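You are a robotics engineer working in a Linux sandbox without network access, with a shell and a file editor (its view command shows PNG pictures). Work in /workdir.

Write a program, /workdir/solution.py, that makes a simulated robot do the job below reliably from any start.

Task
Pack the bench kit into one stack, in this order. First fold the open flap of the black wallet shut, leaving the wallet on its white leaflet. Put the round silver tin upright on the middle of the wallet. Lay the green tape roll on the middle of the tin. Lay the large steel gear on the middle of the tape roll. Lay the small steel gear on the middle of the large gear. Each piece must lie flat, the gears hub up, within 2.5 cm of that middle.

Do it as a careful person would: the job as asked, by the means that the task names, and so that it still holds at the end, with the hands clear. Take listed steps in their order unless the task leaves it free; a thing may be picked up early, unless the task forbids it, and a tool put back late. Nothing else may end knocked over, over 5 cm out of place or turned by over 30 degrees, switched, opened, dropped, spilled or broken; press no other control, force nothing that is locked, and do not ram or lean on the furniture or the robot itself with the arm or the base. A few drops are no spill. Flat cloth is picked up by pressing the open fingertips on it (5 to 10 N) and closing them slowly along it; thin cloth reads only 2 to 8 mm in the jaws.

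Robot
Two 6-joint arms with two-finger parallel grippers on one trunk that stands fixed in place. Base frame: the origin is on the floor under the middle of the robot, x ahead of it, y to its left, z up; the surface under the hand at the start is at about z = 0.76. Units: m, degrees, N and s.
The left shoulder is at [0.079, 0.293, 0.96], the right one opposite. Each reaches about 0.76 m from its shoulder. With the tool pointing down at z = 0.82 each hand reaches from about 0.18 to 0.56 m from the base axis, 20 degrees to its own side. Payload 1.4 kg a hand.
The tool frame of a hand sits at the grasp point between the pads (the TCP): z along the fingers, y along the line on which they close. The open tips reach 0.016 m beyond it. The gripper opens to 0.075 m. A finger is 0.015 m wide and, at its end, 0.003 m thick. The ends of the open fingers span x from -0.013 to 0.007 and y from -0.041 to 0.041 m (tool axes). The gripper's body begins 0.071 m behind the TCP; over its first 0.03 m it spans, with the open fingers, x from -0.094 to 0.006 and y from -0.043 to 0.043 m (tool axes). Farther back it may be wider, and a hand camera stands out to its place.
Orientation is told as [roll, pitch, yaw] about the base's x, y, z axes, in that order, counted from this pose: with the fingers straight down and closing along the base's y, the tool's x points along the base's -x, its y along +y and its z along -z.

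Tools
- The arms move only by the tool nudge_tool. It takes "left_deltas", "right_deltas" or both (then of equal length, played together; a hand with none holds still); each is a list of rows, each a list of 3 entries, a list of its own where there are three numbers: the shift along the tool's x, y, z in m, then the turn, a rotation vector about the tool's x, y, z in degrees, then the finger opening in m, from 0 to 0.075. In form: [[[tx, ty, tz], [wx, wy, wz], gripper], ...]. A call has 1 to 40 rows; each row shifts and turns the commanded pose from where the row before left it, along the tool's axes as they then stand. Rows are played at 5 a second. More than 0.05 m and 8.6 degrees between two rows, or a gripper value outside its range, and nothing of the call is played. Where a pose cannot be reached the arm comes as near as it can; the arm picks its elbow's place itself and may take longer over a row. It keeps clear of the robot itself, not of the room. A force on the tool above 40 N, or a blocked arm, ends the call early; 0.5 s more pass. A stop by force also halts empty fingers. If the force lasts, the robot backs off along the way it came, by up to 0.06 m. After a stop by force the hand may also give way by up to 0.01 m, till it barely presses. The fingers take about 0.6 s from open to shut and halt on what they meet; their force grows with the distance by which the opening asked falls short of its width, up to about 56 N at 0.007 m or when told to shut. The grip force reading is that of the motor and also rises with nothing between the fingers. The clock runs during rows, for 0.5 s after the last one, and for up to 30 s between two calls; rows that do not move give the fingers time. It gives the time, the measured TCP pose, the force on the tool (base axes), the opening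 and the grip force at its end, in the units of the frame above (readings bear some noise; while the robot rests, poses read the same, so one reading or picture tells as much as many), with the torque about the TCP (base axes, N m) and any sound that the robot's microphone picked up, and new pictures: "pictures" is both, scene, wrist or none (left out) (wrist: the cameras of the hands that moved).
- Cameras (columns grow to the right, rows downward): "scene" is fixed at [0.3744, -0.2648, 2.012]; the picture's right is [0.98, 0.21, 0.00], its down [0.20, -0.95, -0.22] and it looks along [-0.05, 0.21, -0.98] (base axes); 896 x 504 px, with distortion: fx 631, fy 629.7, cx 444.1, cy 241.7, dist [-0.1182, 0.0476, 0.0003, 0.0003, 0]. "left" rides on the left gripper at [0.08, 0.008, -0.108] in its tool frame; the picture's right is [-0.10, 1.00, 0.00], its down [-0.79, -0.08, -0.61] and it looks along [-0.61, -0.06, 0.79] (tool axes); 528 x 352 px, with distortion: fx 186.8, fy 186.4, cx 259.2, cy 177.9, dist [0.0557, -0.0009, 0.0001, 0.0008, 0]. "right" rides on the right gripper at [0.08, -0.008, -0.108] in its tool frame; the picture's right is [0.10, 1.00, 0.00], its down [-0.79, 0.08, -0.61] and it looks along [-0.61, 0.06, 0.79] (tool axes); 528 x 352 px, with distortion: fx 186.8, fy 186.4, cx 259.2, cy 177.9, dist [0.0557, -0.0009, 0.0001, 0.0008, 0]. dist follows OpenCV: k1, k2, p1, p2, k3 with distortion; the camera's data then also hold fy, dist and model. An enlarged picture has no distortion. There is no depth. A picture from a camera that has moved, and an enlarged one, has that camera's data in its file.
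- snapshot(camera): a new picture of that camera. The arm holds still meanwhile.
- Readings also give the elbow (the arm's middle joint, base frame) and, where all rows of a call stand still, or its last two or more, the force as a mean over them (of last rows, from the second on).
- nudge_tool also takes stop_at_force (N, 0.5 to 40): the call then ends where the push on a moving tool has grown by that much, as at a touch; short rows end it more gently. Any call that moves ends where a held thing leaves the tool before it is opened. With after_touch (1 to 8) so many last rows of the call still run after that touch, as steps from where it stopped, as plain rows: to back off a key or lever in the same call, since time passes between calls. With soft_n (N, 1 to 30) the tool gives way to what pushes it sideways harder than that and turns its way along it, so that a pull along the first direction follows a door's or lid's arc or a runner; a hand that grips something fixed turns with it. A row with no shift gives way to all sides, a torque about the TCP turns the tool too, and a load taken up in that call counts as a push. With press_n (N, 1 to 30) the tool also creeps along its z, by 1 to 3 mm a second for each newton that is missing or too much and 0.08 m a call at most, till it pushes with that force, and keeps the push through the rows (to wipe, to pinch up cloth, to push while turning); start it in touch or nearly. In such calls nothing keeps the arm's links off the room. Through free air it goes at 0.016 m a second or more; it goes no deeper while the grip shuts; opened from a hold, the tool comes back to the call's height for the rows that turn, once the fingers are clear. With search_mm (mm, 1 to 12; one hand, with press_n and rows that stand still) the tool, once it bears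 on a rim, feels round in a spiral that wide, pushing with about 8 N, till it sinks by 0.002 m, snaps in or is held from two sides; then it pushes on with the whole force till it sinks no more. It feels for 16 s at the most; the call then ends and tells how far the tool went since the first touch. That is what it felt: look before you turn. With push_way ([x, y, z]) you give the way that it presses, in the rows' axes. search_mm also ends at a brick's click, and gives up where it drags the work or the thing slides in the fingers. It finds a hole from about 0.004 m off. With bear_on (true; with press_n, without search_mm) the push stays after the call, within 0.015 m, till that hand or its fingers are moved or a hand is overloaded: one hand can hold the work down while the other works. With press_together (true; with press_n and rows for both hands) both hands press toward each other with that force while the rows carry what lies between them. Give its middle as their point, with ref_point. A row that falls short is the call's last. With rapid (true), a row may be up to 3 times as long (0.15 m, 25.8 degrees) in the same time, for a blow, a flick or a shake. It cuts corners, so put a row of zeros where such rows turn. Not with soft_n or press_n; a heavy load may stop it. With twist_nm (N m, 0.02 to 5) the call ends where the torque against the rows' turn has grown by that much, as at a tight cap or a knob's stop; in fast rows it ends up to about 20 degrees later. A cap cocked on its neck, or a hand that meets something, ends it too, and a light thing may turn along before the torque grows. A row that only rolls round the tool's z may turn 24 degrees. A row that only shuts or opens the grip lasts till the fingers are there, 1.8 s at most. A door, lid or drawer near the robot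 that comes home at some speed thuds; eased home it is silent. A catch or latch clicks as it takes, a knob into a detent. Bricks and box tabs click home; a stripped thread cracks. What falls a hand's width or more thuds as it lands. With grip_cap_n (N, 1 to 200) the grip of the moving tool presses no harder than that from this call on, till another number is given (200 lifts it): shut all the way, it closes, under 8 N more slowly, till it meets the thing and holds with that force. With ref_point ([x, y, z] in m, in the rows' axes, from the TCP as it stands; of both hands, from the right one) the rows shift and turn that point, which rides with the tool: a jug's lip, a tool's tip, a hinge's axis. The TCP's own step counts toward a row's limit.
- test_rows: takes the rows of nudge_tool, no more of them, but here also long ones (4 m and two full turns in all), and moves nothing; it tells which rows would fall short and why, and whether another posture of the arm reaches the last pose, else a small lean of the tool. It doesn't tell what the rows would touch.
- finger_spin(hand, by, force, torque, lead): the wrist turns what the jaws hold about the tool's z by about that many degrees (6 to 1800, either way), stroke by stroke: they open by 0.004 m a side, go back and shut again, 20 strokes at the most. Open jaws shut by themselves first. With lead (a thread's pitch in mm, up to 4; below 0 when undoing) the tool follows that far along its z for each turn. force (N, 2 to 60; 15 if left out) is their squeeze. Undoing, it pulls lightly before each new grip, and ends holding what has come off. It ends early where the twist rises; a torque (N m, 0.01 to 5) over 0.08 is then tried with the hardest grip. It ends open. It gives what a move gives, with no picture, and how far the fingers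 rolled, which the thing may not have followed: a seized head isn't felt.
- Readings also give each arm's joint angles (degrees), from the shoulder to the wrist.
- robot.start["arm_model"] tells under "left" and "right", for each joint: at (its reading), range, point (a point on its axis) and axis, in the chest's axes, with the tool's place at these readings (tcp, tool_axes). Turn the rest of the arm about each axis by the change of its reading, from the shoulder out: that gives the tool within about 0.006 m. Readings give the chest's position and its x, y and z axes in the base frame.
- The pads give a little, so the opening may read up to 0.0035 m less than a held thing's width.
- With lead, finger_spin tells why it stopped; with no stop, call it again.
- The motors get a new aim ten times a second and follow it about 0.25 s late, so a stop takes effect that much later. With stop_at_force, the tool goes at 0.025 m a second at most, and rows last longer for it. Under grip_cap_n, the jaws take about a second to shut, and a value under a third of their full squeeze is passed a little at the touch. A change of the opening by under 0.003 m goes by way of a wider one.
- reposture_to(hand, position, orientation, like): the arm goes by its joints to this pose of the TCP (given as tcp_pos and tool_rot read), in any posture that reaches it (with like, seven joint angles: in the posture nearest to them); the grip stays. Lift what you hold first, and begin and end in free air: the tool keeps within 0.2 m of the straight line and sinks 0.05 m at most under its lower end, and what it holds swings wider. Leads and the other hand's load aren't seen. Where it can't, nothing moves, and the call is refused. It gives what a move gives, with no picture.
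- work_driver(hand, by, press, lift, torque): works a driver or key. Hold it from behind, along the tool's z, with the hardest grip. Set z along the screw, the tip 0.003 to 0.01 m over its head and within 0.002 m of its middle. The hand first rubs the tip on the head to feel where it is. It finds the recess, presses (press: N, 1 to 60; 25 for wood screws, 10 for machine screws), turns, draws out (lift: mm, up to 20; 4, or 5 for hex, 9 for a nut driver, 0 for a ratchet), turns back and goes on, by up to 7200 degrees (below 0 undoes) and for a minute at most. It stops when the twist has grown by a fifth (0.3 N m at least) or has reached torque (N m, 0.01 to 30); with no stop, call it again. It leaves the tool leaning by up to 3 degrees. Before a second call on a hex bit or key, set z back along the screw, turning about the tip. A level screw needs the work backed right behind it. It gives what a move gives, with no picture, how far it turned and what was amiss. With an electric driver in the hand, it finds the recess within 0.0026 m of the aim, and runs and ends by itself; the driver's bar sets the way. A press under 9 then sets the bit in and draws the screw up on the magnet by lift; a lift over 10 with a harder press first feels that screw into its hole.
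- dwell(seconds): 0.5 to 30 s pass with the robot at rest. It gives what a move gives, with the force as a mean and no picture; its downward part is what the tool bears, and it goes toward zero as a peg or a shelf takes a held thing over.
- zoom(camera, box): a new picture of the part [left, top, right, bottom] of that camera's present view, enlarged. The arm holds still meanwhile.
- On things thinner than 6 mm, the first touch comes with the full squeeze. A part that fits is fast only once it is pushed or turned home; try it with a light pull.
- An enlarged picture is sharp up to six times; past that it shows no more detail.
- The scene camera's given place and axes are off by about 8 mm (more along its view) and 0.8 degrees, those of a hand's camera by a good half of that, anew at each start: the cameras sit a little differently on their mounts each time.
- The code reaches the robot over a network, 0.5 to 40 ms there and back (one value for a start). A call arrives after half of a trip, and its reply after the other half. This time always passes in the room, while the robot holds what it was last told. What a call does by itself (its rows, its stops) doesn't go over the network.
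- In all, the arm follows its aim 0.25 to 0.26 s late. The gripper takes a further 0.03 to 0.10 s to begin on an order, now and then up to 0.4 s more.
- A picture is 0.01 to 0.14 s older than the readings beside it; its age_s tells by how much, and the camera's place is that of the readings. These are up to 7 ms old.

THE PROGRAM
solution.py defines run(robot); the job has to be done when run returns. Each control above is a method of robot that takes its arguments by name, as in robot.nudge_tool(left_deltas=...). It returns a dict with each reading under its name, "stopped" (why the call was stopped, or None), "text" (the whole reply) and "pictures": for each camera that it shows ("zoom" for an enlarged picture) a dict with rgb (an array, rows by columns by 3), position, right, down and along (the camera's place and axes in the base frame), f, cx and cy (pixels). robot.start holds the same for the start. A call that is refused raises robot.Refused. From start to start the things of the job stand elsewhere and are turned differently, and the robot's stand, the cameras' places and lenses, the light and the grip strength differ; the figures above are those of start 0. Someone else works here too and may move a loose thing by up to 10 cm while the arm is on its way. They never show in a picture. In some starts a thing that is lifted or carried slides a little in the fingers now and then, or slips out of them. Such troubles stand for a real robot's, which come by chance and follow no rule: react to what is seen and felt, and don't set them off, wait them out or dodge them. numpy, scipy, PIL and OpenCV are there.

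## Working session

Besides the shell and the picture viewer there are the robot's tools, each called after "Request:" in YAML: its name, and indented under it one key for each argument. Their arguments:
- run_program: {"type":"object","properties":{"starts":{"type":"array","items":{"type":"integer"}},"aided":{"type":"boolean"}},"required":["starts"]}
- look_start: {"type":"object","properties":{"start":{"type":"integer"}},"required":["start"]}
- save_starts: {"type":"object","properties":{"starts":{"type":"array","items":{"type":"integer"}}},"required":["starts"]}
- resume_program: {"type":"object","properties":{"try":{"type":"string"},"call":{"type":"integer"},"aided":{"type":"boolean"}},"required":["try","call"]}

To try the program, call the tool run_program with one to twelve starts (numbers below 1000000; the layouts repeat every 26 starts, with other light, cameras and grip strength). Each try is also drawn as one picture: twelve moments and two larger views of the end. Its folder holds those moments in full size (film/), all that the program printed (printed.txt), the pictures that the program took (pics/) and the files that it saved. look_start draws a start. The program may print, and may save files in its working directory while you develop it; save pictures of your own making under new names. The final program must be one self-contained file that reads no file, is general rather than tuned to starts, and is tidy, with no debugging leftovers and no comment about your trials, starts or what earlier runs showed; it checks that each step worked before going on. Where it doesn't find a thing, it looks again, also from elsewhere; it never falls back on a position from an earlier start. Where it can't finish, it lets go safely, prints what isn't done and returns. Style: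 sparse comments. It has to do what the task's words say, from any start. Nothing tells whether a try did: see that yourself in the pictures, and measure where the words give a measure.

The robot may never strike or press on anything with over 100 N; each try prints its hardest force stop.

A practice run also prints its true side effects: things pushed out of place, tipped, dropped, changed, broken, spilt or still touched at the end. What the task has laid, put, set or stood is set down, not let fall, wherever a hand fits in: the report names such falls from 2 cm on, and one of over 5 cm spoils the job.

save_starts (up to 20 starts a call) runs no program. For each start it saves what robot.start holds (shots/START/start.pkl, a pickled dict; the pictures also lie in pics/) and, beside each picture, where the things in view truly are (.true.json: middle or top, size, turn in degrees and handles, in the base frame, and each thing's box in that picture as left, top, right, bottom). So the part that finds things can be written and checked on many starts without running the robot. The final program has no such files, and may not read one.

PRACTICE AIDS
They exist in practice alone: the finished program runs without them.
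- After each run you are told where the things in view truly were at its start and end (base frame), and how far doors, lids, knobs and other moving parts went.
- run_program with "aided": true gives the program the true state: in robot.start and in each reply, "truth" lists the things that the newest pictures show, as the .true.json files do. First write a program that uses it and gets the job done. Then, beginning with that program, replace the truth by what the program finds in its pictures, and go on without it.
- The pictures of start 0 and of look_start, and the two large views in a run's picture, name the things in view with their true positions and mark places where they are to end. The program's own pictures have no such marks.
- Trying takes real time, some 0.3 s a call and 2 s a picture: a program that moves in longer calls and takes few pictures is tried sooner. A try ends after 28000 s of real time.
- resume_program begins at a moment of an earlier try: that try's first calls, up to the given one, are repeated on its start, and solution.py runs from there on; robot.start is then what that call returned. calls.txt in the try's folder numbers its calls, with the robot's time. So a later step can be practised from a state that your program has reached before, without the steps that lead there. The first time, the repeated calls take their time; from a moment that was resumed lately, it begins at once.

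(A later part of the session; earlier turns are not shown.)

```bash
cd /workdir && cat vis.py
```

```text
import cv2
import numpy as np
from scipy.spatial.transform import Rotation

UP = np.array([0.0, 0.0, 1.0])
TABLE = 0.76


def turn(vector):
    return cv2.Rodrigues(np.asarray(vector, float))[0]


def turn_of(matrix):
    return Rotation.from_matrix(matrix).as_rotvec()


def unit(v):
    return v / np.linalg.norm(v, axis=-1, keepdims=True)


def blur(image, sigma):
    return cv2.GaussianBlur(image, (0, 0), sigma)


def sample(image, uv):
    uv = np.asarray(uv, np.float32)
    flat = uv if uv.ndim == 3 else uv[None]
    values = cv2.remap(image, flat[..., 0], flat[..., 1], cv2.INTER_LINEAR)
    return values if uv.ndim == 3 else values[0]


def edge_field(rgb, sigma=0.9):
    """Edge direction at each pixel as a doubled-angle vector, weighted by local contrast."""
    image = blur(np.log(rgb.astype(np.float32) + 24), sigma)
    gx, gy = cv2.Sobel(image, -1, 1, 0, scale=0.125), cv2.Sobel(image, -1, 0, 1, scale=0.125)
    xx, yy, xy = (blur((a * b).sum(2), sigma) for a, b in ((gx, gx), (gy, gy), (gx, gy)))
    energy = xx + yy
    noise = np.percentile(energy[energy > 0][::7], 25) if energy.any() else 1.0
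    level = blur(energy, 3 * sigma) + 0.5 * energy + 8 * noise
    return np.dstack([xx - yy, 2 * xy]) / level[..., None]


def doubled(normal):
    return np.stack([normal[..., 0] ** 2 - normal[..., 1] ** 2, 2 * normal[..., 0] * normal[..., 1]], -1)


class View:
    def __init__(self, picture):
        self.rgb = picture["rgb"]
        self.pos = np.array(picture["position"], float)
        axes = np.array([picture[k] for k in ("right", "down", "along")], float).T
        self.axes = Rotation.from_matrix(axes).as_matrix()
        self.f = np.array([picture["f"], picture.get("fy", picture["f"])], float)
        self.centre = np.array([picture["cx"], picture["cy"]], float)
        self.dist = np.array(picture.get("dist", np.zeros(5)), float)
        self.size = np.array(self.rgb.shape[1::-1])
        self._edges = None

    @property
    def edges(self):
        if self._edges is None:
            self._edges = edge_field(self.rgb)
        return self._edges

    def depth(self, points):
        return (points - self.pos) @ self.axes[:, 2]

    def pixel(self, point):
        """Size of a pixel at that point, in metres."""
        return self.depth(point) / self.f[0]

    def project(self, points):
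        local = (points - self.pos) @ self.axes
        z = np.maximum(local[..., 2], 1e-4)
        x, y = np.clip(local[..., 0] / z, -3, 3), np.clip(local[..., 1] / z, -3, 3)
        k1, k2, p1, p2, k3 = self.dist
        r = x * x + y * y
        gain = 1 + r * (k1 + r * (k2 + r * k3))
        u = x * gain + 2 * p1 * x * y + p2 * (r + 2 * x * x)
        v = y * gain + p1 * (r + 2 * y * y) + 2 * p2 * x * y
        return np.stack([u, v], -1) * self.f + self.centre

    def inside(self, uv, margin=2):
        return np.all((uv > margin) & (uv < self.size - 1 - margin), -1)

    def on_plane(self, points, z):
        """Where the lines of sight through the points meet the level plane at z."""
        ray = points - self.pos
        return self.pos + ray * ((z - self.pos[2]) / ray[..., 2:])


class Plan:
    """A picture redrawn as seen from above on the level plane at z."""

    def __init__(self, view, centre, half, step):
        self.view, self.step, self.z = view, step, centre[2]
        count = int(2 * half / step)
        self.origin = np.array(centre[:2]) - half
        x, y = np.meshgrid(*(self.origin[:, None] + step * np.arange(count)))
        uv = view.project(np.dstack([x, y, np.full_like(x, self.z)]))
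        shrink = step / view.pixel(np.asarray(centre))
        source = blur(view.rgb, 0.4 * shrink) if shrink > 1.5 else view.rgb
        self.rgb, self.valid = sample(source, uv), view.inside(uv, 1)
        self.rgb[~self.valid] = 0

    def edges(self, sigma=0.8):
        inner = cv2.erode(self.valid.astype(np.uint8), np.ones((7, 7), np.uint8))
        return edge_field(self.rgb, sigma) * inner[..., None]

    def project(self, points):
        return (self.view.on_plane(points, self.z)[..., :2] - self.origin) / self.step


def polyline(corners, spacing=0.001):
    """Points along the segments between the corners, with their directions."""
    points, ways = [], []
    for a, b in zip(corners[:-1], corners[1:]):
        a, b = np.array(a, float), np.array(b, float)
        count = max(1, round(np.linalg.norm(b - a) / spacing))
        points.append(a + (b - a) * ((np.arange(count) + 0.5) / count)[:, None])
        ways.append(np.tile(unit(b - a), (count, 1)))
    return np.hstack([np.vstack(points), np.vstack(ways)])


def circle(radius, z, spacing=0.001):
    a = np.linspace(0, 2 * np.pi, int(2 * np.pi * radius / spacing), endpoint=False)
    return np.c_[radius * np.cos(a), radius * np.sin(a), 0 * a + z, -np.sin(a), np.cos(a), 0 * a]


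def behind(points, eye, radius, low, high):
    """Which points an upright cylinder about the origin hides from the eye."""
    ray = eye - points
    a = (ray[:, :2] ** 2).sum(1) + 1e-12
    b = (ray[:, :2] * points[:, :2]).sum(1) / a
    square = b * b - ((points[:, :2] ** 2).sum(1) - radius ** 2) / a
    root = np.sqrt(np.maximum(square, 0))
    rise = np.where(np.abs(ray[:, 2]) < 1e-9, 1e-9, ray[:, 2])
    t0, t1 = (low - points[:, 2]) / rise, (high - points[:, 2]) / rise
    enter = np.maximum.reduce([-b - root, np.minimum(t0, t1), 0 * a])
    leave = np.minimum.reduce([-b + root, np.maximum(t0, t1), 0 * a + 1])
    return (square > 0) & (leave > enter)


class Piece:
    """A round thing: cylinders (radius, low, high), further circles (radius, z) and maybe teeth."""

    def __init__(self, name, solids, rings, teeth=0):
        self.name, self.solids, self.teeth = name, solids, teeth
        self.radius, self.height = max(s[0] for s in solids), solids[-1][2]
        self.face = max(s[2] for s in solids if s[0] == self.radius)
        lines = [circle(r, z) for r, z in rings]
        self.walls = solids
        if teeth:
            tip, root = self.radius, self.radius - 0.0027
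            self.solids, self.walls = [(root, 0, self.face)] + solids[1:], solids[1:]
            angle = 2 * np.pi / teeth * (np.arange(teeth)[:, None] + [-0.29, -0.13, 0.13, 0.29]).ravel()
            radius = np.tile([root, tip, tip, root], teeth)
            corners = np.c_[radius * np.cos(angle), radius * np.sin(angle), 0 * angle]
            ring = np.vstack([corners, corners[:1]])
            lines.append(polyline(ring + self.face * UP, 0.0014))
            self.skirt = np.vstack([polyline([c, c + self.face * UP], 0.003) for c in corners[radius == tip]]
                                   + [polyline(corners[i + 1:i + 3]) for i in range(0, len(corners), 4)])
        self.lines = np.vstack(lines)

    def hides(self, points, eye, slack=-0.0003):
        hidden = [behind(points, eye, r + slack, low - slack, high + slack) for r, low, high in self.solids]
        return np.any(hidden, 0)

    def outline(self, eye):
        """The edges that show from the eye, as rows of point and direction in the piece's frame."""
        lines = [self.lines]
        away, bearing = np.hypot(*eye[:2]), np.arctan2(eye[1], eye[0])
        for radius, low, high in self.walls:
            if away > max(1.5 * radius, 0.3 * abs(eye[2])):
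                for a in bearing + np.arccos(radius / away) * np.array([-1, 1]):
                    foot = radius * np.array([np.cos(a), np.sin(a), 0])
                    lines.append(polyline([foot + low * UP, foot + high * UP]))
        if self.teeth:
            facing = (unit(self.skirt[:, :2]) * unit(eye - self.skirt[:, :3])[:, :2]).sum(1)
            lines.append(self.skirt[facing > 0.25])
        lines = np.vstack(lines)
        return lines[~self.hides(lines[:, :3], eye)]


def gear(name, radius, teeth):
    return Piece(name, [(radius, 0, 0.008), (0.009, 0.008, 0.016)],
                 [(0.009, 0.016), (0.004, 0.016), (0.009, 0.008)], teeth)


TIN = Piece("silver tin", [(0.0345, 0, 0.02), (0.036, 0.02, 0.0277)],
            [(0.0343, 0), (0.0345, 0.0025), (0.036, 0.02), (0.0358, 0.0277)])
TAPE = Piece("green tape roll", [(0.031, 0, 0.019)],
             [(0.031, 0), (0.031, 0.019), (0.0203, 0.019), (0.0173, 0.019)])
LARGE = gear("large gear", 0.026, 32)
SMALL = gear("small gear", 0.02, 24)
PIECES = (TIN, TAPE, LARGE, SMALL)


class Pose:
    def __init__(self, pos, axes=np.eye(3), score=0.0):
        self.pos, self.axes, self.score = np.array(pos, float), np.array(axes, float), score

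    def apply(self, points):
        return points @ self.axes.T + self.pos

    def local(self, points):
        return (points - self.pos) @ self.axes

    def __matmul__(self, other):
        return Pose(self.apply(other.pos), self.axes @ other.axes, other.score)

    def inverse(self):
        return Pose(-self.pos @ self.axes, self.axes.T)


def drawn(shape, pose, view, canvas, hidden=None):
    """A shape's edges as points in space, places on the canvas and normals there."""
    lines = shape.outline(pose.local(view.pos))
    points = pose.apply(lines[:, :3])
    uv = canvas.project(points)
    along = canvas.project(points + 1e-4 * lines[:, 3:] @ pose.axes.T) - uv
    length = np.linalg.norm(along, axis=1)
    keep = length > 0.2 * np.median(length)
    if hidden is not None:
        keep &= ~hidden(points)
    normal = along[keep, ::-1] * [-1, 1] / length[keep, None]
    return points[keep], uv[keep], normal


def edge_score(shape, pose, view, hidden=None):
    _, uv, normal = drawn(shape, pose, view, view, hidden)
    keep = view.inside(uv)
    if keep.sum() < 30:
        return 0.0
    steps = np.linspace(-1, 1, 3)[None, :, None] * max(0.7, 0.00025 / view.pixel(pose.pos))
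    field = sample(view.edges, uv[keep, None] + steps * normal[keep, None])
    match = (field * doubled(normal[keep])[:, None]).sum(2).max(1)
    return float(np.clip(match, 0, 0.7).mean() / 0.7 * min(1, keep.mean() / 0.7))


def refine(shape, pose, view, prior, spread, reaches=(2.0, 1.5, 1.0, 0.7, 0.5, 0.4, 0.4), hidden=None):
    """Pull a pose onto the picture's edges; prior and spread (m and rad) hold what they leave free."""
    pose, stiffness = Pose(pose.pos, pose.axes), np.diag(1 / np.square(spread))
    for reach in reaches:
        points, uv, normal = drawn(shape, pose, view, view, hidden)
        keep = view.inside(uv)
        if keep.sum() < 30:
            return Pose(pose.pos, pose.axes)
        points, uv, normal = points[keep], uv[keep], normal[keep]
        pixel = view.pixel(pose.pos)
        span = max(1.2, reach * 0.001 / pixel)
        steps = np.linspace(-2 * span, 2 * span, 25)
        field = sample(view.edges, uv[:, None] + steps[None, :, None] * normal[:, None])
        match = np.maximum((field * doubled(normal)[:, None]).sum(2), 0)
        peak = (match[:, 1:-1] >= match[:, :-2]) & (match[:, 1:-1] > match[:, 2:])
        merit = peak * match[:, 1:-1] * np.exp(-0.5 * (steps[1:-1] / span) ** 2)
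        index, rows = merit.argmax(1) + 1, np.arange(len(uv))
        a, b, c = (match[rows, index + k] for k in (-1, 0, 1))
        gap = steps[index] + (steps[1] - steps[0]) * np.clip((a - c) / (2 * (a - 2 * b + c) - 1e-9), -1, 1)
        weight = np.minimum(b, 0.7) ** 2 * (merit.max(1) > 0.05)
        pull = np.stack([((view.project(points + 1e-5 * e) - uv) * normal).sum(1) / 1e-5 for e in np.eye(3)], 1)
        slope = np.hstack([pull, np.cross(points - pose.pos, pull)])
        off = np.r_[pose.pos - prior.pos, turn_of(pose.axes @ prior.axes.T)]
        step = np.zeros(6)
        for _ in range(3):
            w = weight / (1 + ((gap - slope @ step) / (0.5 * span)) ** 2) / (1.5 * span) ** 2
            step = np.linalg.solve(slope.T * w @ slope + stiffness, slope.T @ (w * gap) - stiffness @ off)
        pose = Pose(pose.pos + step[:3], turn(step[3:]) @ pose.axes)
    pose.score = edge_score(shape, pose, view, hidden)
    return pose


def match_map(shape, pose, plan, field, hidden=None):
    """How well the shape's edges fit at every shift in a plan, and the shift of its first cell."""
    _, uv, normal = drawn(shape, pose, plan.view, plan, hidden)
    if len(uv) < 30 or np.ptp(uv, axis=0).max() > 2 * len(field):
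        return np.zeros(field.shape[:2], np.float32), np.zeros(2)
    low = np.floor(uv.min(0))
    cell = np.round(uv - low).astype(int)
    stencil = np.zeros((*(cell.max(0)[::-1] + 1), 2), np.float32)
    np.add.at(stencil, (cell[:, 1], cell[:, 0]), doubled(normal) / len(uv))
    half = np.array(stencil.shape[1::-1]) // 2
    fit = sum(cv2.filter2D(field[..., k], -1, stencil[..., k], borderType=cv2.BORDER_CONSTANT) for k in (0, 1))
    return fit, -(low + half) * plan.step


def peaks(fit, count, gap):
    top = (fit == cv2.dilate(fit, np.ones((2 * gap + 1,) * 2, np.uint8))) & (fit > 0)
    rows, columns = np.nonzero(top)
    order = np.argsort(-fit[rows, columns])[:count]
    return [(fit[rows[i], columns[i]], np.array([columns[i], rows[i]])) for i in order]


def locate(piece, view, guess, within, lean=0.0, rise=0.0, hidden=None, keep=6):
    """Best pose of a piece within some distance of a guess whose lean and height are that unsure."""
    centre = guess.apply(piece.face * UP)
    plan = Plan(view, centre, within + piece.radius + 0.012, 0.0007)
    field = blur(plan.edges(), 0.8)
    sight = unit(centre - view.pos)
    across = unit(np.cross(UP, sight))
    leans = [(0, 0)] + ([(a, b) for a in (-1, 0, 1) for b in (-1, 0, 1) if a or b] if lean > 0.025 else [])
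    found = []
    for height in (0, -rise, rise) if rise > 0.003 else (0,):
        for a, b in leans:
            for phase in np.arange(4) / 4 / piece.teeth if piece.teeth else (0,):
                axes = turn(lean * (a * across + b * np.cross(across, UP))) @ guess.axes @ turn(2 * np.pi * phase * UP)
                pose = Pose(centre + sight * height / sight[2] - axes[:, 2] * piece.face, axes)
                fit, first = match_map(piece, pose, plan, field, hidden)
                for value, cell in peaks(fit, 2, 4):
                    shift = (first + cell * plan.step) * (1 + height / (centre[2] - view.pos[2]))
                    if np.linalg.norm(shift) < within * 1.2:
                        found.append((value, Pose(pose.pos + [*shift, 0], axes)))
    found.sort(key=lambda item: -item[0])
    spread = [0.05, 0.05, max(rise, 0.0003), max(lean, 0.002), max(lean, 0.002), 1.0]
    reaches = (1.0, 0.8, 0.7, 0.6, 0.5, 0.4, 0.4) if piece.teeth else (1.5, 1.2, 1.0, 0.7, 0.5, 0.4, 0.4)
    fits = [refine(piece, pose, view, guess, spread, reaches, hidden) for _, pose in found[:keep]]
    return max(fits, key=lambda pose: pose.score, default=Pose(guess.pos, guess.axes))


FINGER = np.array([[-28, 0, -16], [-4.2, 0, 16], [6.5, 0.3, 15.3], [7, 2.5, 15.3], [7, 6.4, -9], [7, 14.7, -30]]) / 1000


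class Fingers:
    """Both fingers' outline as a hand camera sees it, in the tool frame."""

    def __init__(self, width):
        edge = FINGER + [0, width / 2, 0]
        self.lines = np.vstack([polyline(edge * [1, side, 1], 0.0007) for side in (-1, 1)])

    def outline(self, eye):
        return self.lines


def locate_fingers(view, hand, width):
    shape = Fingers(width)
    field = blur(view.edges, max(1.0, 0.0006 / view.pixel(hand.pos)))
    grid = np.arange(-0.011, 0.0111, 0.001)
    shifts = np.array([[a, b, 0] for a in grid for b in grid]) @ view.axes.T
    found = []
    for depth in np.arange(-0.009, 0.0091, 0.003):
        pose = Pose(hand.pos + depth * view.axes[:, 2], hand.axes)
        points, _, normal = drawn(shape, pose, view, view)
        fit = (sample(field, view.project(points + shifts[:, None])) * doubled(normal)).sum(2).mean(1)
        found.append((fit.max(), Pose(pose.pos + shifts[fit.argmax()], pose.axes)))
    found.sort(key=lambda item: -item[0])
    spread = [0.004] * 3 + [0.005] * 3
    fits = [refine(shape, pose, view, hand, spread, (1.0, 0.7, 0.5, 0.4, 0.4)) for _, pose in found[:3]]
    return max(fits, key=lambda pose: pose.score)
```

```bash
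cd /workdir && cat arm.py wal.py fold.py dev.py lib0.py
```

```text
from vis import *

DOWN = np.diag([-1.0, 1.0, -1.0])
OPEN = 0.075


def tool_axes(heading, tilt, spin=0.0):
    """Fingers pointing down, leaned by tilt toward the heading, then spun about themselves (degrees)."""
    return Rotation.from_euler("ZYZ", [heading, -tilt, spin], degrees=True).as_matrix() @ DOWN


class Chain:
    def __init__(self, start, side):
        model = start["arm_model"][side]
        chest = Pose(start["chest position"], np.array(start["chest axes"]).T)
        self.used = [i for i, axis in enumerate(model["axis"]) if np.linalg.norm(axis) > 0.5]
        self.zero = np.radians(model["at"])[self.used]
        self.low, self.high = np.radians(model["range"])[self.used].T
        self.points = chest.apply(np.array(model["point"])[self.used])
        self.axes = unit(np.array(model["axis"])[self.used] @ chest.axes.T)
        tool = chest @ Pose(model["tcp"], np.array(model["tool_axes"]).T)
        self.tool = Pose(tool.pos, Rotation.from_matrix(tool.axes).as_matrix())

    def forward(self, q):
        axes, shift, ways, pivots = np.eye(3), np.zeros(3), [], []
        for axis, point, angle in zip(self.axes, self.points, q - self.zero):
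            ways.append(axes @ axis)
            pivots.append(axes @ point + shift)
            spin = turn(axis * angle)
            axes, shift = axes @ spin, shift + axes @ (point - spin @ point)
        pose = Pose(shift, axes) @ self.tool
        return pose, np.hstack([np.cross(ways, pose.pos - np.array(pivots)), ways]).T

    def solve(self, pose, q=None):
        """Joint angles for a pose, and by how much they miss it."""
        if q is None:
            way = pose.pos - self.points[0]
            q = np.radians([0, 50, 70, 40, 90, 0])
            q[0] = np.arctan2(way[1], way[0]) * self.axes[0, 2]
        weight = np.array([1, 1, 1, 0.2, 0.2, 0.2])
        for _ in range(40):
            now, slope = self.forward(q)
            miss = np.r_[pose.pos - now.pos, cv2.Rodrigues(pose.axes @ now.axes.T)[0].ravel()] * weight
            if np.linalg.norm(miss) < 2e-5:
                break
            slope = slope * weight[:, None]
            step = slope.T @ np.linalg.solve(slope @ slope.T + 1e-5 * np.eye(6), miss)
            q, before = np.clip(q + step * min(1, 0.4 / np.abs(step).max()), self.low, self.high), q
            if np.abs(q - before).max() < 1e-5:
                break
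        return q, np.linalg.norm(miss)

    def margin(self, pose, q=None):
        """Degrees left to the nearest joint limit at a pose; negative if it is out of reach."""
        q, miss = self.solve(pose, q)
        return -1000 * miss if miss > 5e-4 else np.degrees(np.minimum(q - self.low, self.high - q).min())


class Arm:
    def __init__(self, robot, side):
        self.robot, self.side = robot, side
        self.chain = Chain(robot.start, side)
        self.read(robot.start)
        self.aim, self.opening = self.q.copy(), OPEN

    def read(self, reply):
        side = self.side
        axes = Rotation.from_euler("xyz", reply[side + "_tool_rot"], degrees=True).as_matrix() @ DOWN
        self.pose = Pose(reply[side + "_tcp_pos"], axes)
        self.q = self.chain.solve(self.pose, np.radians(reply[side + "_joint angles"])[self.chain.used])[0]
        self.width, self.force = reply[side + "_gripper_width"], np.array(reply[side + "_force"])
        self.reply = reply

    def play(self, path, **options):
        """Send one row for each set of joint angles; False if the robot stopped early."""
        path = np.clip(path, self.chain.low + 0.01, self.chain.high - 0.01)
        for first in range(0, len(path), 40):
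            rows, last = [], self.chain.forward(self.aim)[0]
            for q in path[first:first + 40]:
                pose = self.chain.forward(q)[0]
                step = last.inverse() @ pose
                rows.append([step.pos.tolist(), np.degrees(turn_of(step.axes)).tolist(), float(self.opening)])
                last = pose
            self.read(self.robot.nudge_tool(**{self.side + "_deltas": rows}, **options))
            self.aim = q.copy()
            if self.reply["stopped"] or np.linalg.norm(last.pos - self.pose.pos) > 0.05:
                self.aim = self.q.copy()
                return False
        return True

    def between(self, goals, step=0.035, start=None):
        """Joint angles in short enough steps from the present aim through the goals."""
        path, q = [], self.aim if start is None else start
        for goal in goals:
            poses = [self.chain.forward(q + (goal - q) * t)[0] for t in np.linspace(0, 1, 9)]
            moves = [a.inverse() @ b for a, b in zip(poses, poses[1:])]
            size = max(max(np.linalg.norm(m.pos) / step, np.linalg.norm(turn_of(m.axes)) / 0.13) for m in moves)
            count = max(1, int(np.ceil(8 * size)))
            path += [q + (goal - q) * (i + 1) / count for i in range(count)]
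            q = goal
        return path

    @property
    def aimed(self):
        return self.chain.forward(self.aim)[0]

    def line(self, poses, step):
        """Joint angles along straight lines from the present aim through the poses."""
        path, q, last = [], self.aim, self.aimed
        for pose in poses:
            spin = turn_of(pose.axes @ last.axes.T)
            count = int(np.ceil(max(np.linalg.norm(pose.pos - last.pos) / step, np.linalg.norm(spin) / 0.1, 1)))
            for t in np.arange(1, count + 1) / count:
                q = self.chain.solve(Pose(last.pos + t * (pose.pos - last.pos), turn(t * spin) @ last.axes), q)[0]
                path.append(q)
            last = pose
        return path

    def move(self, *poses, step=0.02, **options):
        return self.play(self.between(self.line(poses, step), 0.048), **options)

    def shift(self, by, step=0.02, **options):
        aimed = self.aimed
        return self.move(Pose(aimed.pos + by, aimed.axes), step=step, **options)

    def settle(self, pos, level=0.0007, height=0.003, tries=8):
        """Move the aim on until the soft joints have brought the tool to a place."""
        for _ in range(tries):
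            miss = pos - self.pose.pos
            if np.hypot(*miss[:2]) < level and abs(miss[2]) < height:
                return True
            self.shift(miss * [0.75, 0.75, 0.8 * (abs(miss[2]) >= height)], 0.004)
        return False

    def follow(self, pose, **options):
        """One short step to a pose, allowing for how far the tool now rests from its aim."""
        lag = np.clip(self.aimed.pos - self.pose.pos, -0.014, 0.014)
        return self.move(Pose(pose.pos + lag, pose.axes), step=0.005, **options)

    def grip(self, opening, **options):
        self.opening = float(np.clip(opening, 0, OPEN))
        return self.play([self.aim] * 2, **options)
from vis import *

LENGTH, HALF_WIDTH, THICK = 0.108, 0.044, 0.0095
PIVOT = 0.011


def flap_frame(angle):
    """The flap's frame in the hinge's: x from the hinge to the free edge, z out of the outer face."""
    return Pose([0, 0, 0], turn([0, np.radians(angle), 0]) @ np.diag([-1, -1, 1]))


def slab_rim(corner=0.01):
    a = np.linspace(0, np.pi / 2, 5)
    arc = np.c_[LENGTH - corner + corner * np.sin(a), HALF_WIDTH - corner + corner * np.cos(a), 0 * a]
    half = np.vstack([[0.014, HALF_WIDTH, 0], arc])
    return polyline(np.vstack([half, half[::-1] * [1, -1, 1]]), 0.0015)


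def through_slab(points, eye):
    ray = np.where(np.abs(eye - points) < 1e-9, 1e-9, eye - points)
    low, high = np.array([0, -HALF_WIDTH, 0]), np.array([LENGTH, HALF_WIDTH, THICK])
    t0, t1 = (low - 0.0005 - points) / ray, (high + 0.0005 - points) / ray
    return np.minimum(np.maximum(t0, t1).min(1), 1) > np.maximum(np.minimum(t0, t1).max(1), 0)


class Wallet:
    """The wallet's silhouette in the frame of its hinge, where x points away from the base."""
    rim = slab_rim()

    def __init__(self, angle):
        self.angle = angle
        self.slabs = [Pose([0, 0, -THICK], flap_frame(0).axes), flap_frame(angle)]

    def outline(self, eye):
        parts = []
        for slab, other in (self.slabs, self.slabs[::-1]):
            local = slab.local(eye)
            facing = (np.cross(UP, self.rim[:, 3:]) * (local - self.rim[:, :3])).sum(1) > 0
            upper = facing != (local[2] > THICK / 2)
            points = slab.apply(self.rim[:, :3] + np.where(upper, THICK - 0.001, 0.001)[:, None] * UP)
            ways = self.rim[:, 3:] @ slab.axes.T * np.sign(local[2] - THICK / 2)
            apart = ~through_slab(other.local(points + 10 * (points - eye)), other.local(eye))
            parts.append(np.hstack([points, ways])[apart])
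        return np.vstack(parts)

    def middle(self):
        return np.array([0.002 - (LENGTH + 0.002) / 2, 0, THICK])


def darkness(shape, pose, view, hidden=None):
    """The share of a silhouette that is darker inside than out."""
    _, uv, normal = drawn(shape, pose, view, view, hidden)
    keep = view.inside(uv, 6)
    if keep.sum() < 30:
        return 0.0
    step = normal[keep] * max(2.0, 0.002 / view.pixel(pose.pos))
    inner, outer = (np.log(sample(view.rgb, uv[keep] + k * step).mean(1) + 8) for k in (1, -1))
    return float(np.clip((outer - inner) / 0.4, -1, 1).mean())


def fit_wallet(view, guess, angles, within, spread, hidden=None, keep=4):
    """Best hinge pose and flap angle near a guess; the angle is left on the pose."""
    plan = Plan(view, guess.pos, within + 0.14, 0.0015)
    field = blur(plan.edges(), 1.0)
    found = []
    for angle in angles:
        for yaw in np.radians([0, -5, 5]) if spread[5] > 0.05 else (0,):
            pose = Pose(guess.pos, turn(yaw * UP) @ guess.axes)
            fit, first = match_map(Wallet(angle), pose, plan, field, hidden)
            shifts = first + np.dstack(np.meshgrid(*map(np.arange, fit.shape[::-1]))) * plan.step
            fit = np.where(np.linalg.norm(shifts, axis=2) < within, fit, -1)
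            cell = np.unravel_index(fit.argmax(), fit.shape)
            found.append((fit[cell], angle, Pose(pose.pos + [*shifts[cell], 0], pose.axes)))
    found.sort(key=lambda item: -item[0])

    def polish(angle, pose, reaches):
        shape = Wallet(float(np.clip(angle, 0, 175)))
        pose = refine(shape, pose, view, guess, spread, reaches, hidden)
        pose.angle, pose.score = shape.angle, (pose.score + darkness(shape, pose, view, hidden)) / 2
        return pose

    best = max((polish(a, pose, (4, 3, 2, 1.5, 1)) for _, a, pose in found[:keep]), key=lambda pose: pose.score)
    for step in (4, 2, 1):
        tried = [best] + [polish(best.angle + k * step, best, (2, 1.2, 0.8)) for k in (-1, 1)]
        best = max(tried, key=lambda pose: pose.score)
    return best


def wallet_guesses(view, centre, half, count=6):
    """Hinge poses of the wallet-sized dark patches with a light surround, both ways round."""
    plan = Plan(view, centre, half, 0.003)
    light = np.log(plan.rgb.mean(2, dtype=np.float32) + 8)
    light[~plan.valid] = np.median(light[plan.valid])
    x, y = np.meshgrid(*[np.arange(-28, 29) * plan.step] * 2)
    fits, yaws = [], np.radians(np.arange(0, 180, 7.5))
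    for yaw in yaws:
        along, across = x * np.cos(yaw) + y * np.sin(yaw), y * np.cos(yaw) - x * np.sin(yaw)
        inner = (np.abs(along) < 0.051) & (np.abs(across) < 0.04)
        strips = [(np.abs(along) < 0.04) & (np.abs(across - k * 0.052) < 0.005) for k in (-1, 1)]
        strips += [(np.abs(across) < 0.035) & (np.abs(along - k * 0.062) < 0.005) for k in (-1, 1)]
        means = [cv2.filter2D(light, -1, mask / np.float32(mask.sum())) for mask in [inner] + strips]
        ends = np.maximum(means[3], means[4])
        fits.append((np.minimum(means[1], means[2]) + means[1] + means[2] + ends) / 4 - means[0])
    best, guesses = np.argmax(fits, 0), []
    for _, cell in peaks(np.max(fits, 0), count, 8):
        for yaw in yaws[best[cell[1], cell[0]]] + np.array([0, np.pi]):
            axes = turn(yaw * UP)
            guesses.append(Pose(np.r_[plan.origin + cell * plan.step, TABLE + PIVOT] + 0.053 * axes[:, 0], axes))
    return guesses
from arm import *

FLAP = (0.108, 0.044, 0.0105)


def finger_points(side, width, length=0.087):
    points = []
    for back in np.arange(0, length + 1e-6, 0.004):
        thick = np.interp(back, [0, 0.025, 0.046], [0.0025, 0.0064, 0.0147])
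        for x in np.linspace(0.007, -0.004 - 0.75 * back, 3 + int(back / 0.01)):
            points += [[x, side * (width / 2 + t), 0.016 - back] for t in (0, thick)]
    return np.array(points)


def box_points(low, high, step=0.017):
    grid = [np.linspace(a, b, 2 + int((b - a) / step)) for a, b in zip(low, high)]
    return np.stack(np.meshgrid(*grid), -1).reshape(-1, 3)


BODY = np.vstack([box_points([-0.094, -0.047, -0.17], [0.006, 0.047, -0.071], 0.03),
                  box_points([0.07, -0.02, -0.135], [0.105, 0.02, -0.1], 0.04),
                  box_points([0.02, 0, -0.135], [0.07, 0, -0.13])])


def flap_frame(hinge, angle):
    """Frame of the flap: x from the hinge to its free edge, z out of its outer face."""
    return hinge @ Pose([0, 0, 0], turn([0, np.radians(angle), 0]) @ np.diag([-1, -1, 1]))


def flap_gap(points):
    """Distance of points, given in the flap's frame, from the flap."""
    half = np.array([FLAP[0] / 2, FLAP[1], FLAP[2] / 2])
    return np.linalg.norm(np.maximum(np.abs(points - half * [1, 0, 1]) - half, 0), axis=-1)


class Stroke:
    """One way to get a finger under the flap and carry it round the hinge."""

    def __init__(self, arm, hinge, angle, axes, across):
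        self.arm, self.hinge, self.angle, self.axes, self.across = arm, hinge, angle, axes, across
        lower = -np.sign(axes[2, 1])
        flap = flap_frame(hinge, angle)
        finger = finger_points(lower, OPEN)
        tip = np.array([0.002, lower * OPEN / 2, 0.016])
        hand = Pose(flap.apply(np.array([FLAP[0] - 0.022, across, FLAP[2]])) - axes @ tip, axes)
        local = flap.local(hand.apply(finger))
        depth = np.where((local[:, 0] < FLAP[0]) & (np.abs(local[:, 1]) < FLAP[1]), FLAP[2] - local[:, 2], -1)
        self.slant = depth.max()
        self.peg = finger[depth.argmax()]
        self.spot = local[depth.argmax()] * [1, 1, 0] + [0, 0, FLAP[2]]
        self.finger, self.rest = finger, np.vstack([finger_points(-lower, OPEN)[::3], BODY])

    def at(self, angle, out=0.0):
        spot = flap_frame(self.hinge, angle).apply(self.spot + [out, 0, 0])
        return Pose(spot - self.axes @ self.peg, self.axes)
import sys,pickle
from arm import *
np.set_printoptions(precision=3,suppress=True,linewidth=200)
def things(r): return {t['name']:t for t in r.get('truth',[])}
def zoom_at(robot,camera,view,point,half):
    uv=view.project(np.array(point)); h=half/view.pixel(np.array(point))*np.array([1,view.size[1]/view.size[0]])
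    h=np.minimum(h,view.size/2-1); uv=np.clip(uv,h,view.size-h-1)
    return robot.zoom(camera=camera,box=[int(v) for v in (*(uv-h),*(uv+h))])
def heading(a,p): 
    d=np.array(p)-a.chain.points[0]; return np.degrees(np.arctan2(d[1],d[0]))
PARK=np.radians([-70,5,92,62,90,0])
import numpy as np, json, pickle
from scipy.spatial.transform import Rotation as Rot
R0=np.diag([-1.,1,-1]); Z=np.array([0,0,1.])
def rot(rpy): return Rot.from_euler('xyz',rpy,degrees=True).as_matrix()@R0
def rpy(R): return Rot.from_matrix(R@R0).as_euler('xyz',degrees=True)
def rv(v): return Rot.from_rotvec(v).as_matrix()
def logR(R): return Rot.from_matrix(R).as_rotvec()
def tool(head,tilt,roll=0):
    return Rot.from_euler('ZYX',[head,-tilt,roll],degrees=True).as_matrix()@R0
class Kin:
    def __init__(s,start,side):
        m=start['arm_model'][side]; s.idx=[i for i in range(7) if np.linalg.norm(m['axis'][i])>.5]
        A=np.array(start['chest axes']).T; o=np.array(start['chest position'])
        s.at=np.radians(np.array(m['at'])[s.idx]); s.rng=np.radians(np.array(m['range'])[s.idx])
        s.pt=np.array(m['point'])[s.idx]@A.T+o; s.ax=np.array(m['axis'])[s.idx]@A.T
        s.ax/=np.linalg.norm(s.ax,axis=1)[:,None]
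        s.p=A@np.array(m['tcp'])+o; s.R=Rot.from_matrix(A@np.array(m['tool_axes']).T).as_matrix()
    def fk(s,q):
        R=np.eye(3);t=np.zeros(3);W=[];P=[]
        for w,p,d in zip(s.ax,s.pt,q-s.at):
            W.append(R@w);P.append(R@p+t)
            K=np.array([[0,-w[2],w[1]],[w[2],0,-w[0]],[-w[1],w[0],0]])
            E=np.eye(3)+np.sin(d)*K+(1-np.cos(d))*K@K
            t=t+R@(p-E@p);R=R@E
        p=R@s.p+t;W=np.array(W);P=np.array(P)
        return p,R@s.R,np.vstack([np.cross(W,p-P).T,W.T]),P
    def ik(s,p,R,q=None):
        q=s.at.copy() if q is None else q.copy()
        for i in range(60):
            a,B,J,_=s.fk(q); e=np.r_[p-a,.2*logR(R@B.T)]
            if np.linalg.norm(e)<2e-5: break
            J=J*np.array([1,1,1,.2,.2,.2])[:,None]
            d=J.T@np.linalg.solve(J@J.T+1e-5*np.eye(6),e)
            q=np.clip(q+d*min(1,.4/np.abs(d).max()),s.rng[:,0],s.rng[:,1])
        return q,np.linalg.norm(e)
def truth(s):
    T={}
    for c in ['scene','left','right']:
        for t in json.load(open(f'/workdir/shots/{s}/pics/000_{c}.true.json'))['things']: T.setdefault(t['name'],t)
    return T
def start(s): return pickle.load(open(f'/workdir/shots/{s}/start.pkl','rb'))
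import cv2
class Cam:
    def __init__(s,p):
        s.pos=np.array(p['position'],float); s.R=Rot.from_matrix(np.array([p['right'],p['down'],p['along']],float).T).as_matrix()
        s.K=np.array([[p['f'],0,p['cx']],[0,p.get('fy',p['f']),p['cy']],[0,0,1.]]); s.d=np.array(p.get('dist',[0]*5),float); s.rgb=p.get('rgb')
    def proj(s,P):
        P=np.asarray(P,float); c=(P.reshape(-1,3)-s.pos)@s.R
        x,y=c[:,0]/c[:,2],c[:,1]/c[:,2]; r=x*x+y*y; k1,k2,p1,p2,k3=s.d; g=1+r*(k1+r*(k2+r*k3))
        u=x*g+2*p1*x*y+p2*(r+2*x*x); v=y*g+p1*(r+2*y*y)+2*p2*x*y
        return np.c_[u*s.K[0,0]+s.K[0,2],v*s.K[1,1]+s.K[1,2]].reshape(P.shape[:-1]+(2,))
    def ray(s,uv):
        uv=np.asarray(uv,float); n=cv2.undistortPoints(uv.reshape(-1,1,2),s.K,s.d).reshape(-1,2)
        return (np.c_[n,np.ones(len(n))]@s.R.T).reshape(uv.shape[:-1]+(3,))
    def hit(s,uv,z):
        d=s.ray(uv); return s.pos+d*((z-s.pos[2])/d[...,2])[...,None]
def loadcam(base):
    from PIL import Image
    p=json.load(open(base+'.json')); p['rgb']=np.array(Image.open(base+'.png').convert('RGB')); return Cam(p)
class Arm:
    def __init__(s,robot,side):
        s.robot=robot;s.side=side;s.kin=Kin(robot.start,side);s.read(robot.start);s.cp,s.cR=s.p.copy(),s.R.copy();s.g=.075
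    def read(s,r):
        s.r=r;s.p=np.array(r[s.side+'_tcp_pos']);s.R=rot(r[s.side+'_tool_rot']);s.F=np.array(r[s.side+'_force']);s.w=r[s.side+'_gripper_width']
        s.q=np.radians(np.array(r[s.side+'_joint angles'])[s.kin.idx])
    def rows(s,way,step=.03,turn=8):
        rows=[];p,R=s.cp,s.cR
        for P,Q in way:
            w=logR(R.T@Q);n=max(1,int(np.ceil(max(np.linalg.norm(P-p)/step,np.degrees(np.linalg.norm(w))/turn))))
            for i in range(n):
                rows.append([((R@rv(w*i/n)).T@(P-p)/n).tolist(),np.degrees(w/n).tolist(),s.g])
            p,R=np.array(P,float),Q
        return rows,p,R
    def go(s,way,step=.03,turn=8,hold=0,**kw):
        rows,p,R=s.rows([(np.array(a,float),b) for a,b in way],step,turn); rows+=[[[0,0,0],[0,0,0],s.g]]*hold
        for i in range(0,len(rows),40):
            r=s.robot.nudge_tool(**{s.side+'_deltas':rows[i:i+40]},**kw);s.read(r)
            if r['stopped']:
                print('stopped',r['stopped']);s.cp,s.cR=s.p.copy(),s.R.copy();return r
        s.cp,s.cR=p,R
        if np.linalg.norm(s.p-p)>.04 or np.linalg.norm(logR(s.R@R.T))>.09: print('RESYNC',s.p,p); s.cp,s.cR=s.p.copy(),s.R.copy()
        return r
    def qc(s): return s.kin.ik(s.cp,s.cR,s.q)[0]
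    def qm(s): return s.kin.ik(s.p,s.R,s.q)[0]
    def goq(s,qs,deg=6,**kw):
        way=[];q=s.qc()
        for Q in qs:
            n=max(1,int(np.ceil(np.degrees(np.abs(Q-q).max())/deg)))
            way+=[s.kin.fk(q+(Q-q)*(i+1)/n)[:2] for i in range(n)];q=Q
        return s.go(way,step=.049,turn=8.5,**kw)
    def park(s):
        q=s.qc();up=np.radians([0,5,92,62,90,0]);up[0]=q[0];P=up.copy();P[0]=np.radians(-70)
        if s.cp[2]<.93: s.go([([s.cp[0],s.cp[1],s.cp[2]+.05],s.cR)])
        return s.goq([up,P])
    def goto(s,p,R,**kw):
        hi=np.array([p[0],p[1],max(p[2],.93)]);q,e=s.kin.ik(hi,R)
        q0=s.qc()
        if abs(q0[0]-q[0])>.8: q0[0]=q[0];s.goq([q0,q])
        else: s.goq([q])
        return s.go([(p,R)],**kw)
    def grip(s,g,n=3,**kw):
        s.g=g;r=s.robot.nudge_tool(**{s.side+'_deltas':[[[0,0,0],[0,0,0],g]]*n},**kw);s.read(r);return r
    def log(s,tag=''):
        qc,_=s.kin.ik(s.cp,s.cR,s.q);qm,_=s.kin.ik(s.p,s.R,s.q)
        print(tag,'t',s.r['time'],'p',s.p,'err mm',((s.p-s.cp)*1e3).round(1),'rot',np.degrees(logR(s.R@s.cR.T)).round(1),'dq',np.degrees(qm-qc).round(2),'F',s.F,'w',s.w)
def things(r): return {t['name']:t for t in r.get('truth',[])}
```

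```bash
cd /workdir && cat t_plan.py t_fit.py t_wal.py t_hand.py last.sh mont.py solution.py; cat shots/0/pics/000_scene.true.json | head -c 3500
```

```text
from fold import *
from lib0 import start,truth
import time,sys
np.set_printoptions(precision=3,suppress=True,linewidth=200)
class R: pass
def hinge_of(T):
    y=np.radians(T['wallet']['yaw']);return Pose(T['wallet flap']['pivot'],turn(y*UP)),T['wallet flap']['now']
def plan(arms,hinge,angle):
    C=[]
    for arm in arms:
        d=hinge.pos-arm.chain.points[0];h0=np.degrees(np.arctan2(d[1],d[0]))
        for dh in range(-80,81,10):
          for tilt in (55,62,69,76):
            for spin in (-90,90):
              for across in (-.022,0,.022):
                s=Stroke(arm,hinge,angle,tool_axes(h0+dh,tilt,spin),across);s.tag=(arm.side,dh,tilt,spin,across)
                p=s.at(angle)
                s.low=p.apply(s.finger)[:,2].min()-.008-TABLE;s.body=p.apply(s.rest)[:,2].min()-.008-TABLE
                if s.slant>.022: continue
                s.gap=min(flap_gap(flap_frame(hinge,a).local(s.at(a).apply(s.rest))).min() for a in np.linspace(angle,40,6))
                if s.gap<.012: continue
                s.cost=s.slant*1000+abs(s.spot[1])*200+max(0,.032-s.low)*1500+max(0,.05-s.body)*500+abs(dh)*.04
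                C.append(s)
    C.sort(key=lambda s:s.cost)
    for s in C:
        s.margin=min(s.arm.chain.margin(s.at(a)) for a in (angle,90,40))
        if s.margin>8: yield s
if __name__=='__main__':
  for n in range(26):
    r=R();r.start=start(n);T=truth(n);arms=[Arm(r,'left'),Arm(r,'right')];hinge,angle=hinge_of(T);t=time.time()
    s=next(plan(arms,hinge,angle),None)
    if s is None: print(n,'none');continue
    print(n,T['wallet']['yaw'],s.tag,'slant %.1f low %.0f body %.0f gap %.0f margin %.0f'%(s.slant*1e3,s.low*1e3,s.body*1e3,s.gap*1e3,s.margin),s.spot,s.peg,'%.1fs'%(time.time()-t))
import pickle,sys,time
from vis import *
from mont import montage
np.set_printoptions(precision=1,suppress=True)
N={'grease tin':TIN,'insulating tape':TAPE,'large spur gear':LARGE,'small spur gear':SMALL}
def draw(view,shape,pose,im=None,hidden=None,col=(255,0,0)):
    im=view.rgb.copy() if im is None else im
    for u in drawn(shape,pose,view,view,hidden)[1]:
        x,y=int(round(u[0])),int(round(u[1]))
        if 0<=x<im.shape[1] and 0<=y<im.shape[0]: im[y,x]=col
    return im
if __name__=='__main__':
  ims=[];F=[]
  for s in (0,1,3):
    st,T,D=pickle.load(open(f'runs/006_start{s}/data.pkl','rb'))
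    for i,d in enumerate(D):
        if d[0]=='wrist' and d[3] is not None:
            _,n,r,z,side,tilt=d[:6]
            v=View(z['pictures']['zoom']);c=np.array([*T[n]['centre'][:2],.76]);t=time.time()
            if not v.inside(v.project(c),60): continue
            p=locate(N[n],v,Pose(c),.02,.05,.006)
            nrm=p.axes[:,2]
            print(s,side,n[:6],tilt,'sc %.2f'%p.score,'d',(p.pos-c)*1e3,'lean',np.degrees(np.cross(UP,nrm))[:2],'%.1fs'%(time.time()-t))
            F.append((s,side,n,tilt,d[2],z,p.pos,p.axes,c))
            if s==0: ims.append(draw(v,N[n],p))
  montage(ims[:12],'m.png',3)
  pickle.dump(F,open('fits.pkl','wb'))
from wal import *
from lib0 import start,truth
from t_fit import draw
from mont import montage
import time,sys
np.set_printoptions(precision=1,suppress=True,linewidth=200)
for n in range(int(sys.argv[1]),int(sys.argv[2])):
    v=View(start(n)['pictures']['scene']);T=truth(n);t=time.time()
    G=wallet_guesses(v,np.array([.45,.05,.77]),.6,4)
    F=[fit_wallet(v,g,range(110,176,10),.012,[.02,.02,.001,.01,.01,.2],keep=2) for g in G]
    i=int(np.argmax([f.score for f in F]));f=F[i]
    yaw=np.degrees(np.arctan2(f.axes[1,0],f.axes[0,0]))
    print(n,i,'%.2f 2nd %.2f'%(f.score,sorted(f.score for f in F)[-2]),'err',(f.pos-T['wallet flap']['pivot'])*1e3,'yaw %.0f'%((yaw-T['wallet']['yaw']+180)%360-180),'ang',f.angle,T['wallet flap']['now'],'%.1fs'%(time.time()-t))
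import pickle,glob
from vis import *
from mont import montage
D=pickle.load(open(sorted(glob.glob('runs/*'))[-1]+'/data.pkl','rb'));ims=[]
for i,(p,R,pic) in enumerate(D):
    v=View(pic);k=1 if i%2==0 else 0
    zz,ss=np.meshgrid(np.arange(-.26,.04,.0004),np.arange(-.12,.12,.0004))
    P=p+zz[...,None]*R[:,2]+ss[...,None]*R[:,k]
    im=(255*(sample(v.rgb,v.project(P))/255.)**.6).astype(np.uint8)
    for t in range(-260,41,20):
        x=int((t+260)/.4);cv2.line(im,(x,0),(x,600),(0,160,255) if t else (255,0,0),1);cv2.putText(im,str(t),(x+1,10),0,.35,(255,0,0))
    for t in range(-120,121,20):
        y=int((t+120)/.4);cv2.line(im,(0,y),(750,y),(0,160,255) if t else (255,0,0),1);cv2.putText(im,'xy'[k]+str(t),(0,y-2),0,.35,(255,0,0))
    ims.append(im)
montage(ims,'m.png',2,750)
#!/bin/bash
# usage: last.sh N [glob] : logs of the last N runs, montage of glob
cd /workdir; F=""
for d in $(ls -d runs/*|tail -$1); do echo "== $d"; cat $d/log.txt; [ -n "$2" ] && F="$F $(ls $d/$2)"; done
[ -n "$2" ] && python3 mont.py ${3:-3} ${4:-500} $F
true
import sys
from PIL import Image, ImageDraw
def montage(files,out,cols=2,w=None,label=True):
    ims=[Image.open(f).convert('RGB') if isinstance(f,str) else Image.fromarray(f) for f in files]
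    if w: ims=[i.resize((w,int(i.height*w/i.width)),Image.LANCZOS) for i in ims]
    W=max(i.width for i in ims);H=max(i.height for i in ims)
    M=Image.new('RGB',(W*cols,H*((len(ims)+cols-1)//cols)))
    for k,i in enumerate(ims):
        if label and isinstance(files[k],str): ImageDraw.Draw(i).text((2,2),files[k].split('/')[-1],fill=(255,255,0))
        M.paste(i,((k%cols)*W,(k//cols)*H))
    M.save(out)
if __name__=='__main__':
    montage(sys.argv[3:],'m.png',int(sys.argv[1]),int(sys.argv[2]) or None)
import sys; sys.path.insert(0,'/workdir')
from dev import *
def run(robot):
    sys.stdout=open('log.txt','w')
    a=Arm(robot,'left'); b=Arm(robot,'right')
    b.play(b.between([PARK]))
    sv=View(robot.snapshot(camera='scene')['pictures']['scene']);D=[]
    p=np.array([.55,0,1.0])
    d=unit(p-sv.pos)
    for g in (OPEN,0):
      a.grip(g)
      for spin in (0,90):
        z=unit(np.cross(d,np.cross([.85,-.5,0],d)));x=d if spin==0 else np.cross(d,z);y=np.cross(z,x)
        P=Pose(p,np.c_[x,y,z]);q,m=a.chain.solve(P);print(m,np.degrees(q))
        a.play(a.between([q]));a.settle(p)
        D.append((a.pose.pos,a.pose.axes,zoom_at(robot,'scene',sv,p-z*.1,.22)['pictures']['zoom']))
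    pickle.dump(D,open('data.pkl','wb'))
    sys.stdout.close(); sys.stdout=sys.__stdout__
{"time_s": 0.0, "things": [{"name": "wallet flap", "centre": [0.555, 0.08, 0.791], "moves": "turns", "axis": [-1.0, 0.09, 0.0], "pivot": [0.55, 0.03, 0.77], "now": 149.8, "shut_open": [0.0, 175.0], "box": [547, 195, 605, 256]}, {"name": "grease tin", "centre": [0.43, 0.15, 0.773], "size": [0.069, 0.069, 0.026], "yaw": -90.0, "tilt": 0, "foot_top_z": [0.76, 0.786], "box": [502, 187, 531, 202]}, {"name": "wallet", "centre": [0.545, -0.023, 0.767], "size": [0.11, 0.088, 0.009], "yaw": 85.0, "tilt": 2, "foot_top_z": [0.761, 0.774], "box": [534, 245, 586, 309]}, {"name": "insulating tape", "centre": [0.321, -0.056, 0.769], "size": [0.062, 0.062, 0.019], "yaw": 116.0, "tilt": 0, "foot_top_z": [0.76, 0.779], "box": [430, 253, 461, 286]}, {"name": "grease tin lid", "centre": [0.43, 0.15, 0.784], "size": [0.072, 0.072, 0.008], "yaw": -90.0, "tilt": 0, "foot_top_z": [0.78, 0.788], "box": [502, 165, 538, 200]}, {"name": "large spur gear", "centre": [0.478, -0.168, 0.768], "size": [0.052, 0.052, 0.016], "yaw": -59.0, "tilt": 0, "foot_top_z": [0.76, 0.776], "box": [499, 329, 525, 355]}, {"name": "small spur gear", "centre": [0.28, 0.112, 0.768], "size": [0.04, 0.04, 0.016], "yaw": -52.0, "tilt": 0, "foot_top_z": [0.76, 0.776], "box": [433, 178, 453, 197]}, {"name": "tester power key", "centre": [0.564, -0.25, 0.814], "handles": [[0.564, -0.25, 0.815]], "moves": "slides", "axis": [0.0, 0.0, -1.0], "now": -0.0, "shut_open": [0.0, 0.002], "box": [547, 389, 556, 398]}, {"name": "tester run key", "centre": [0.564, -0.281, 0.814], "handles": [[0.564, -0.281, 0.815]], "moves": "slides", "axis": [0.0, 0.0, -1.0], "now": -0.0, "shut_open": [0.0, 0.002], "box": [544, 406, 553, 415]}, {"name": "motor lead",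 "centre": [0.567, 0.206, 0.766], "corners": [[0.582, 0.192, 0.773], [0.56, 0.226, 0.764], [0.559, 0.223, 0.764], [0.575, 0.192, 0.77]], "top_z": 0.773, "box": [583, 163, 596, 182]}, {"name": "five-way motor plug", "centre": [0.562, 0.234, 0.764], "size": [0.014, 0.008, 0.015], "yaw": -13.0, "tilt": 90, "foot_top_z": [0.76, 0.768], "box": [583, 156, 592, 166]}, {"name": "tester speed dial", "centre": [0.595, -0.26, 0.821], "handles": [[0.595, -0.26, 0.821]], "moves": "turns", "axis": [0.0, 0.0, 1.0], "pivot": [0.595, -0.26, 0.812], "now": 0.0, "shut_open": [0.0, 120.0], "box": [561, 397, 574, 409]}, {"name": "pinion", "centre": [0.593, 0.171, 0.79], "moves": "turns", "axis": [0.0, 0.0, 1.0], "pivot": [0.593, 0.171, 0.783], "now": -0.0, "shut_open": [0.0, 360.0]}, {"name": "tester ohm key", "centre": [0.564, -0.312, 0.814], "handles": [[0.564, -0.312, 0.815]], "moves": "slides", "axis": [0.0, 0.0, -1.0], "now": -0.0, "shut_open": [0.0, 0.002], "box": [540, 422, 550, 432]}, {"name": "parts leaflet", "centre": [0.529, -0.025, 0.762], "corners": [[0.617, 0.032, 0.765], [0.464, 0.057, 0.77], [0.439, -0.087, 0.76], [0.593, -0.113, 0.76]], "top_z": 0.778, "own_corners": [[0.593, -0.113, 0.76], [0.596, -0.102, 0.761], [0.443, -0.077, 0.763], [0.439, -0.087, 0.76]], "lies_open": 0.52, "box": [506, 230, 599, 327]}, {"name": "hollow-ended pulley", "centre": [0.588, 0.249, 0.79], "moves": "turns", "axis": [0.0, 0.0, 1.0], "pivot": [0.588, 0.249, 0.781], "now": 0.0, "shut_open": [0.0, 360.0], "box": [602, 149, 607, 155]}]}
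```

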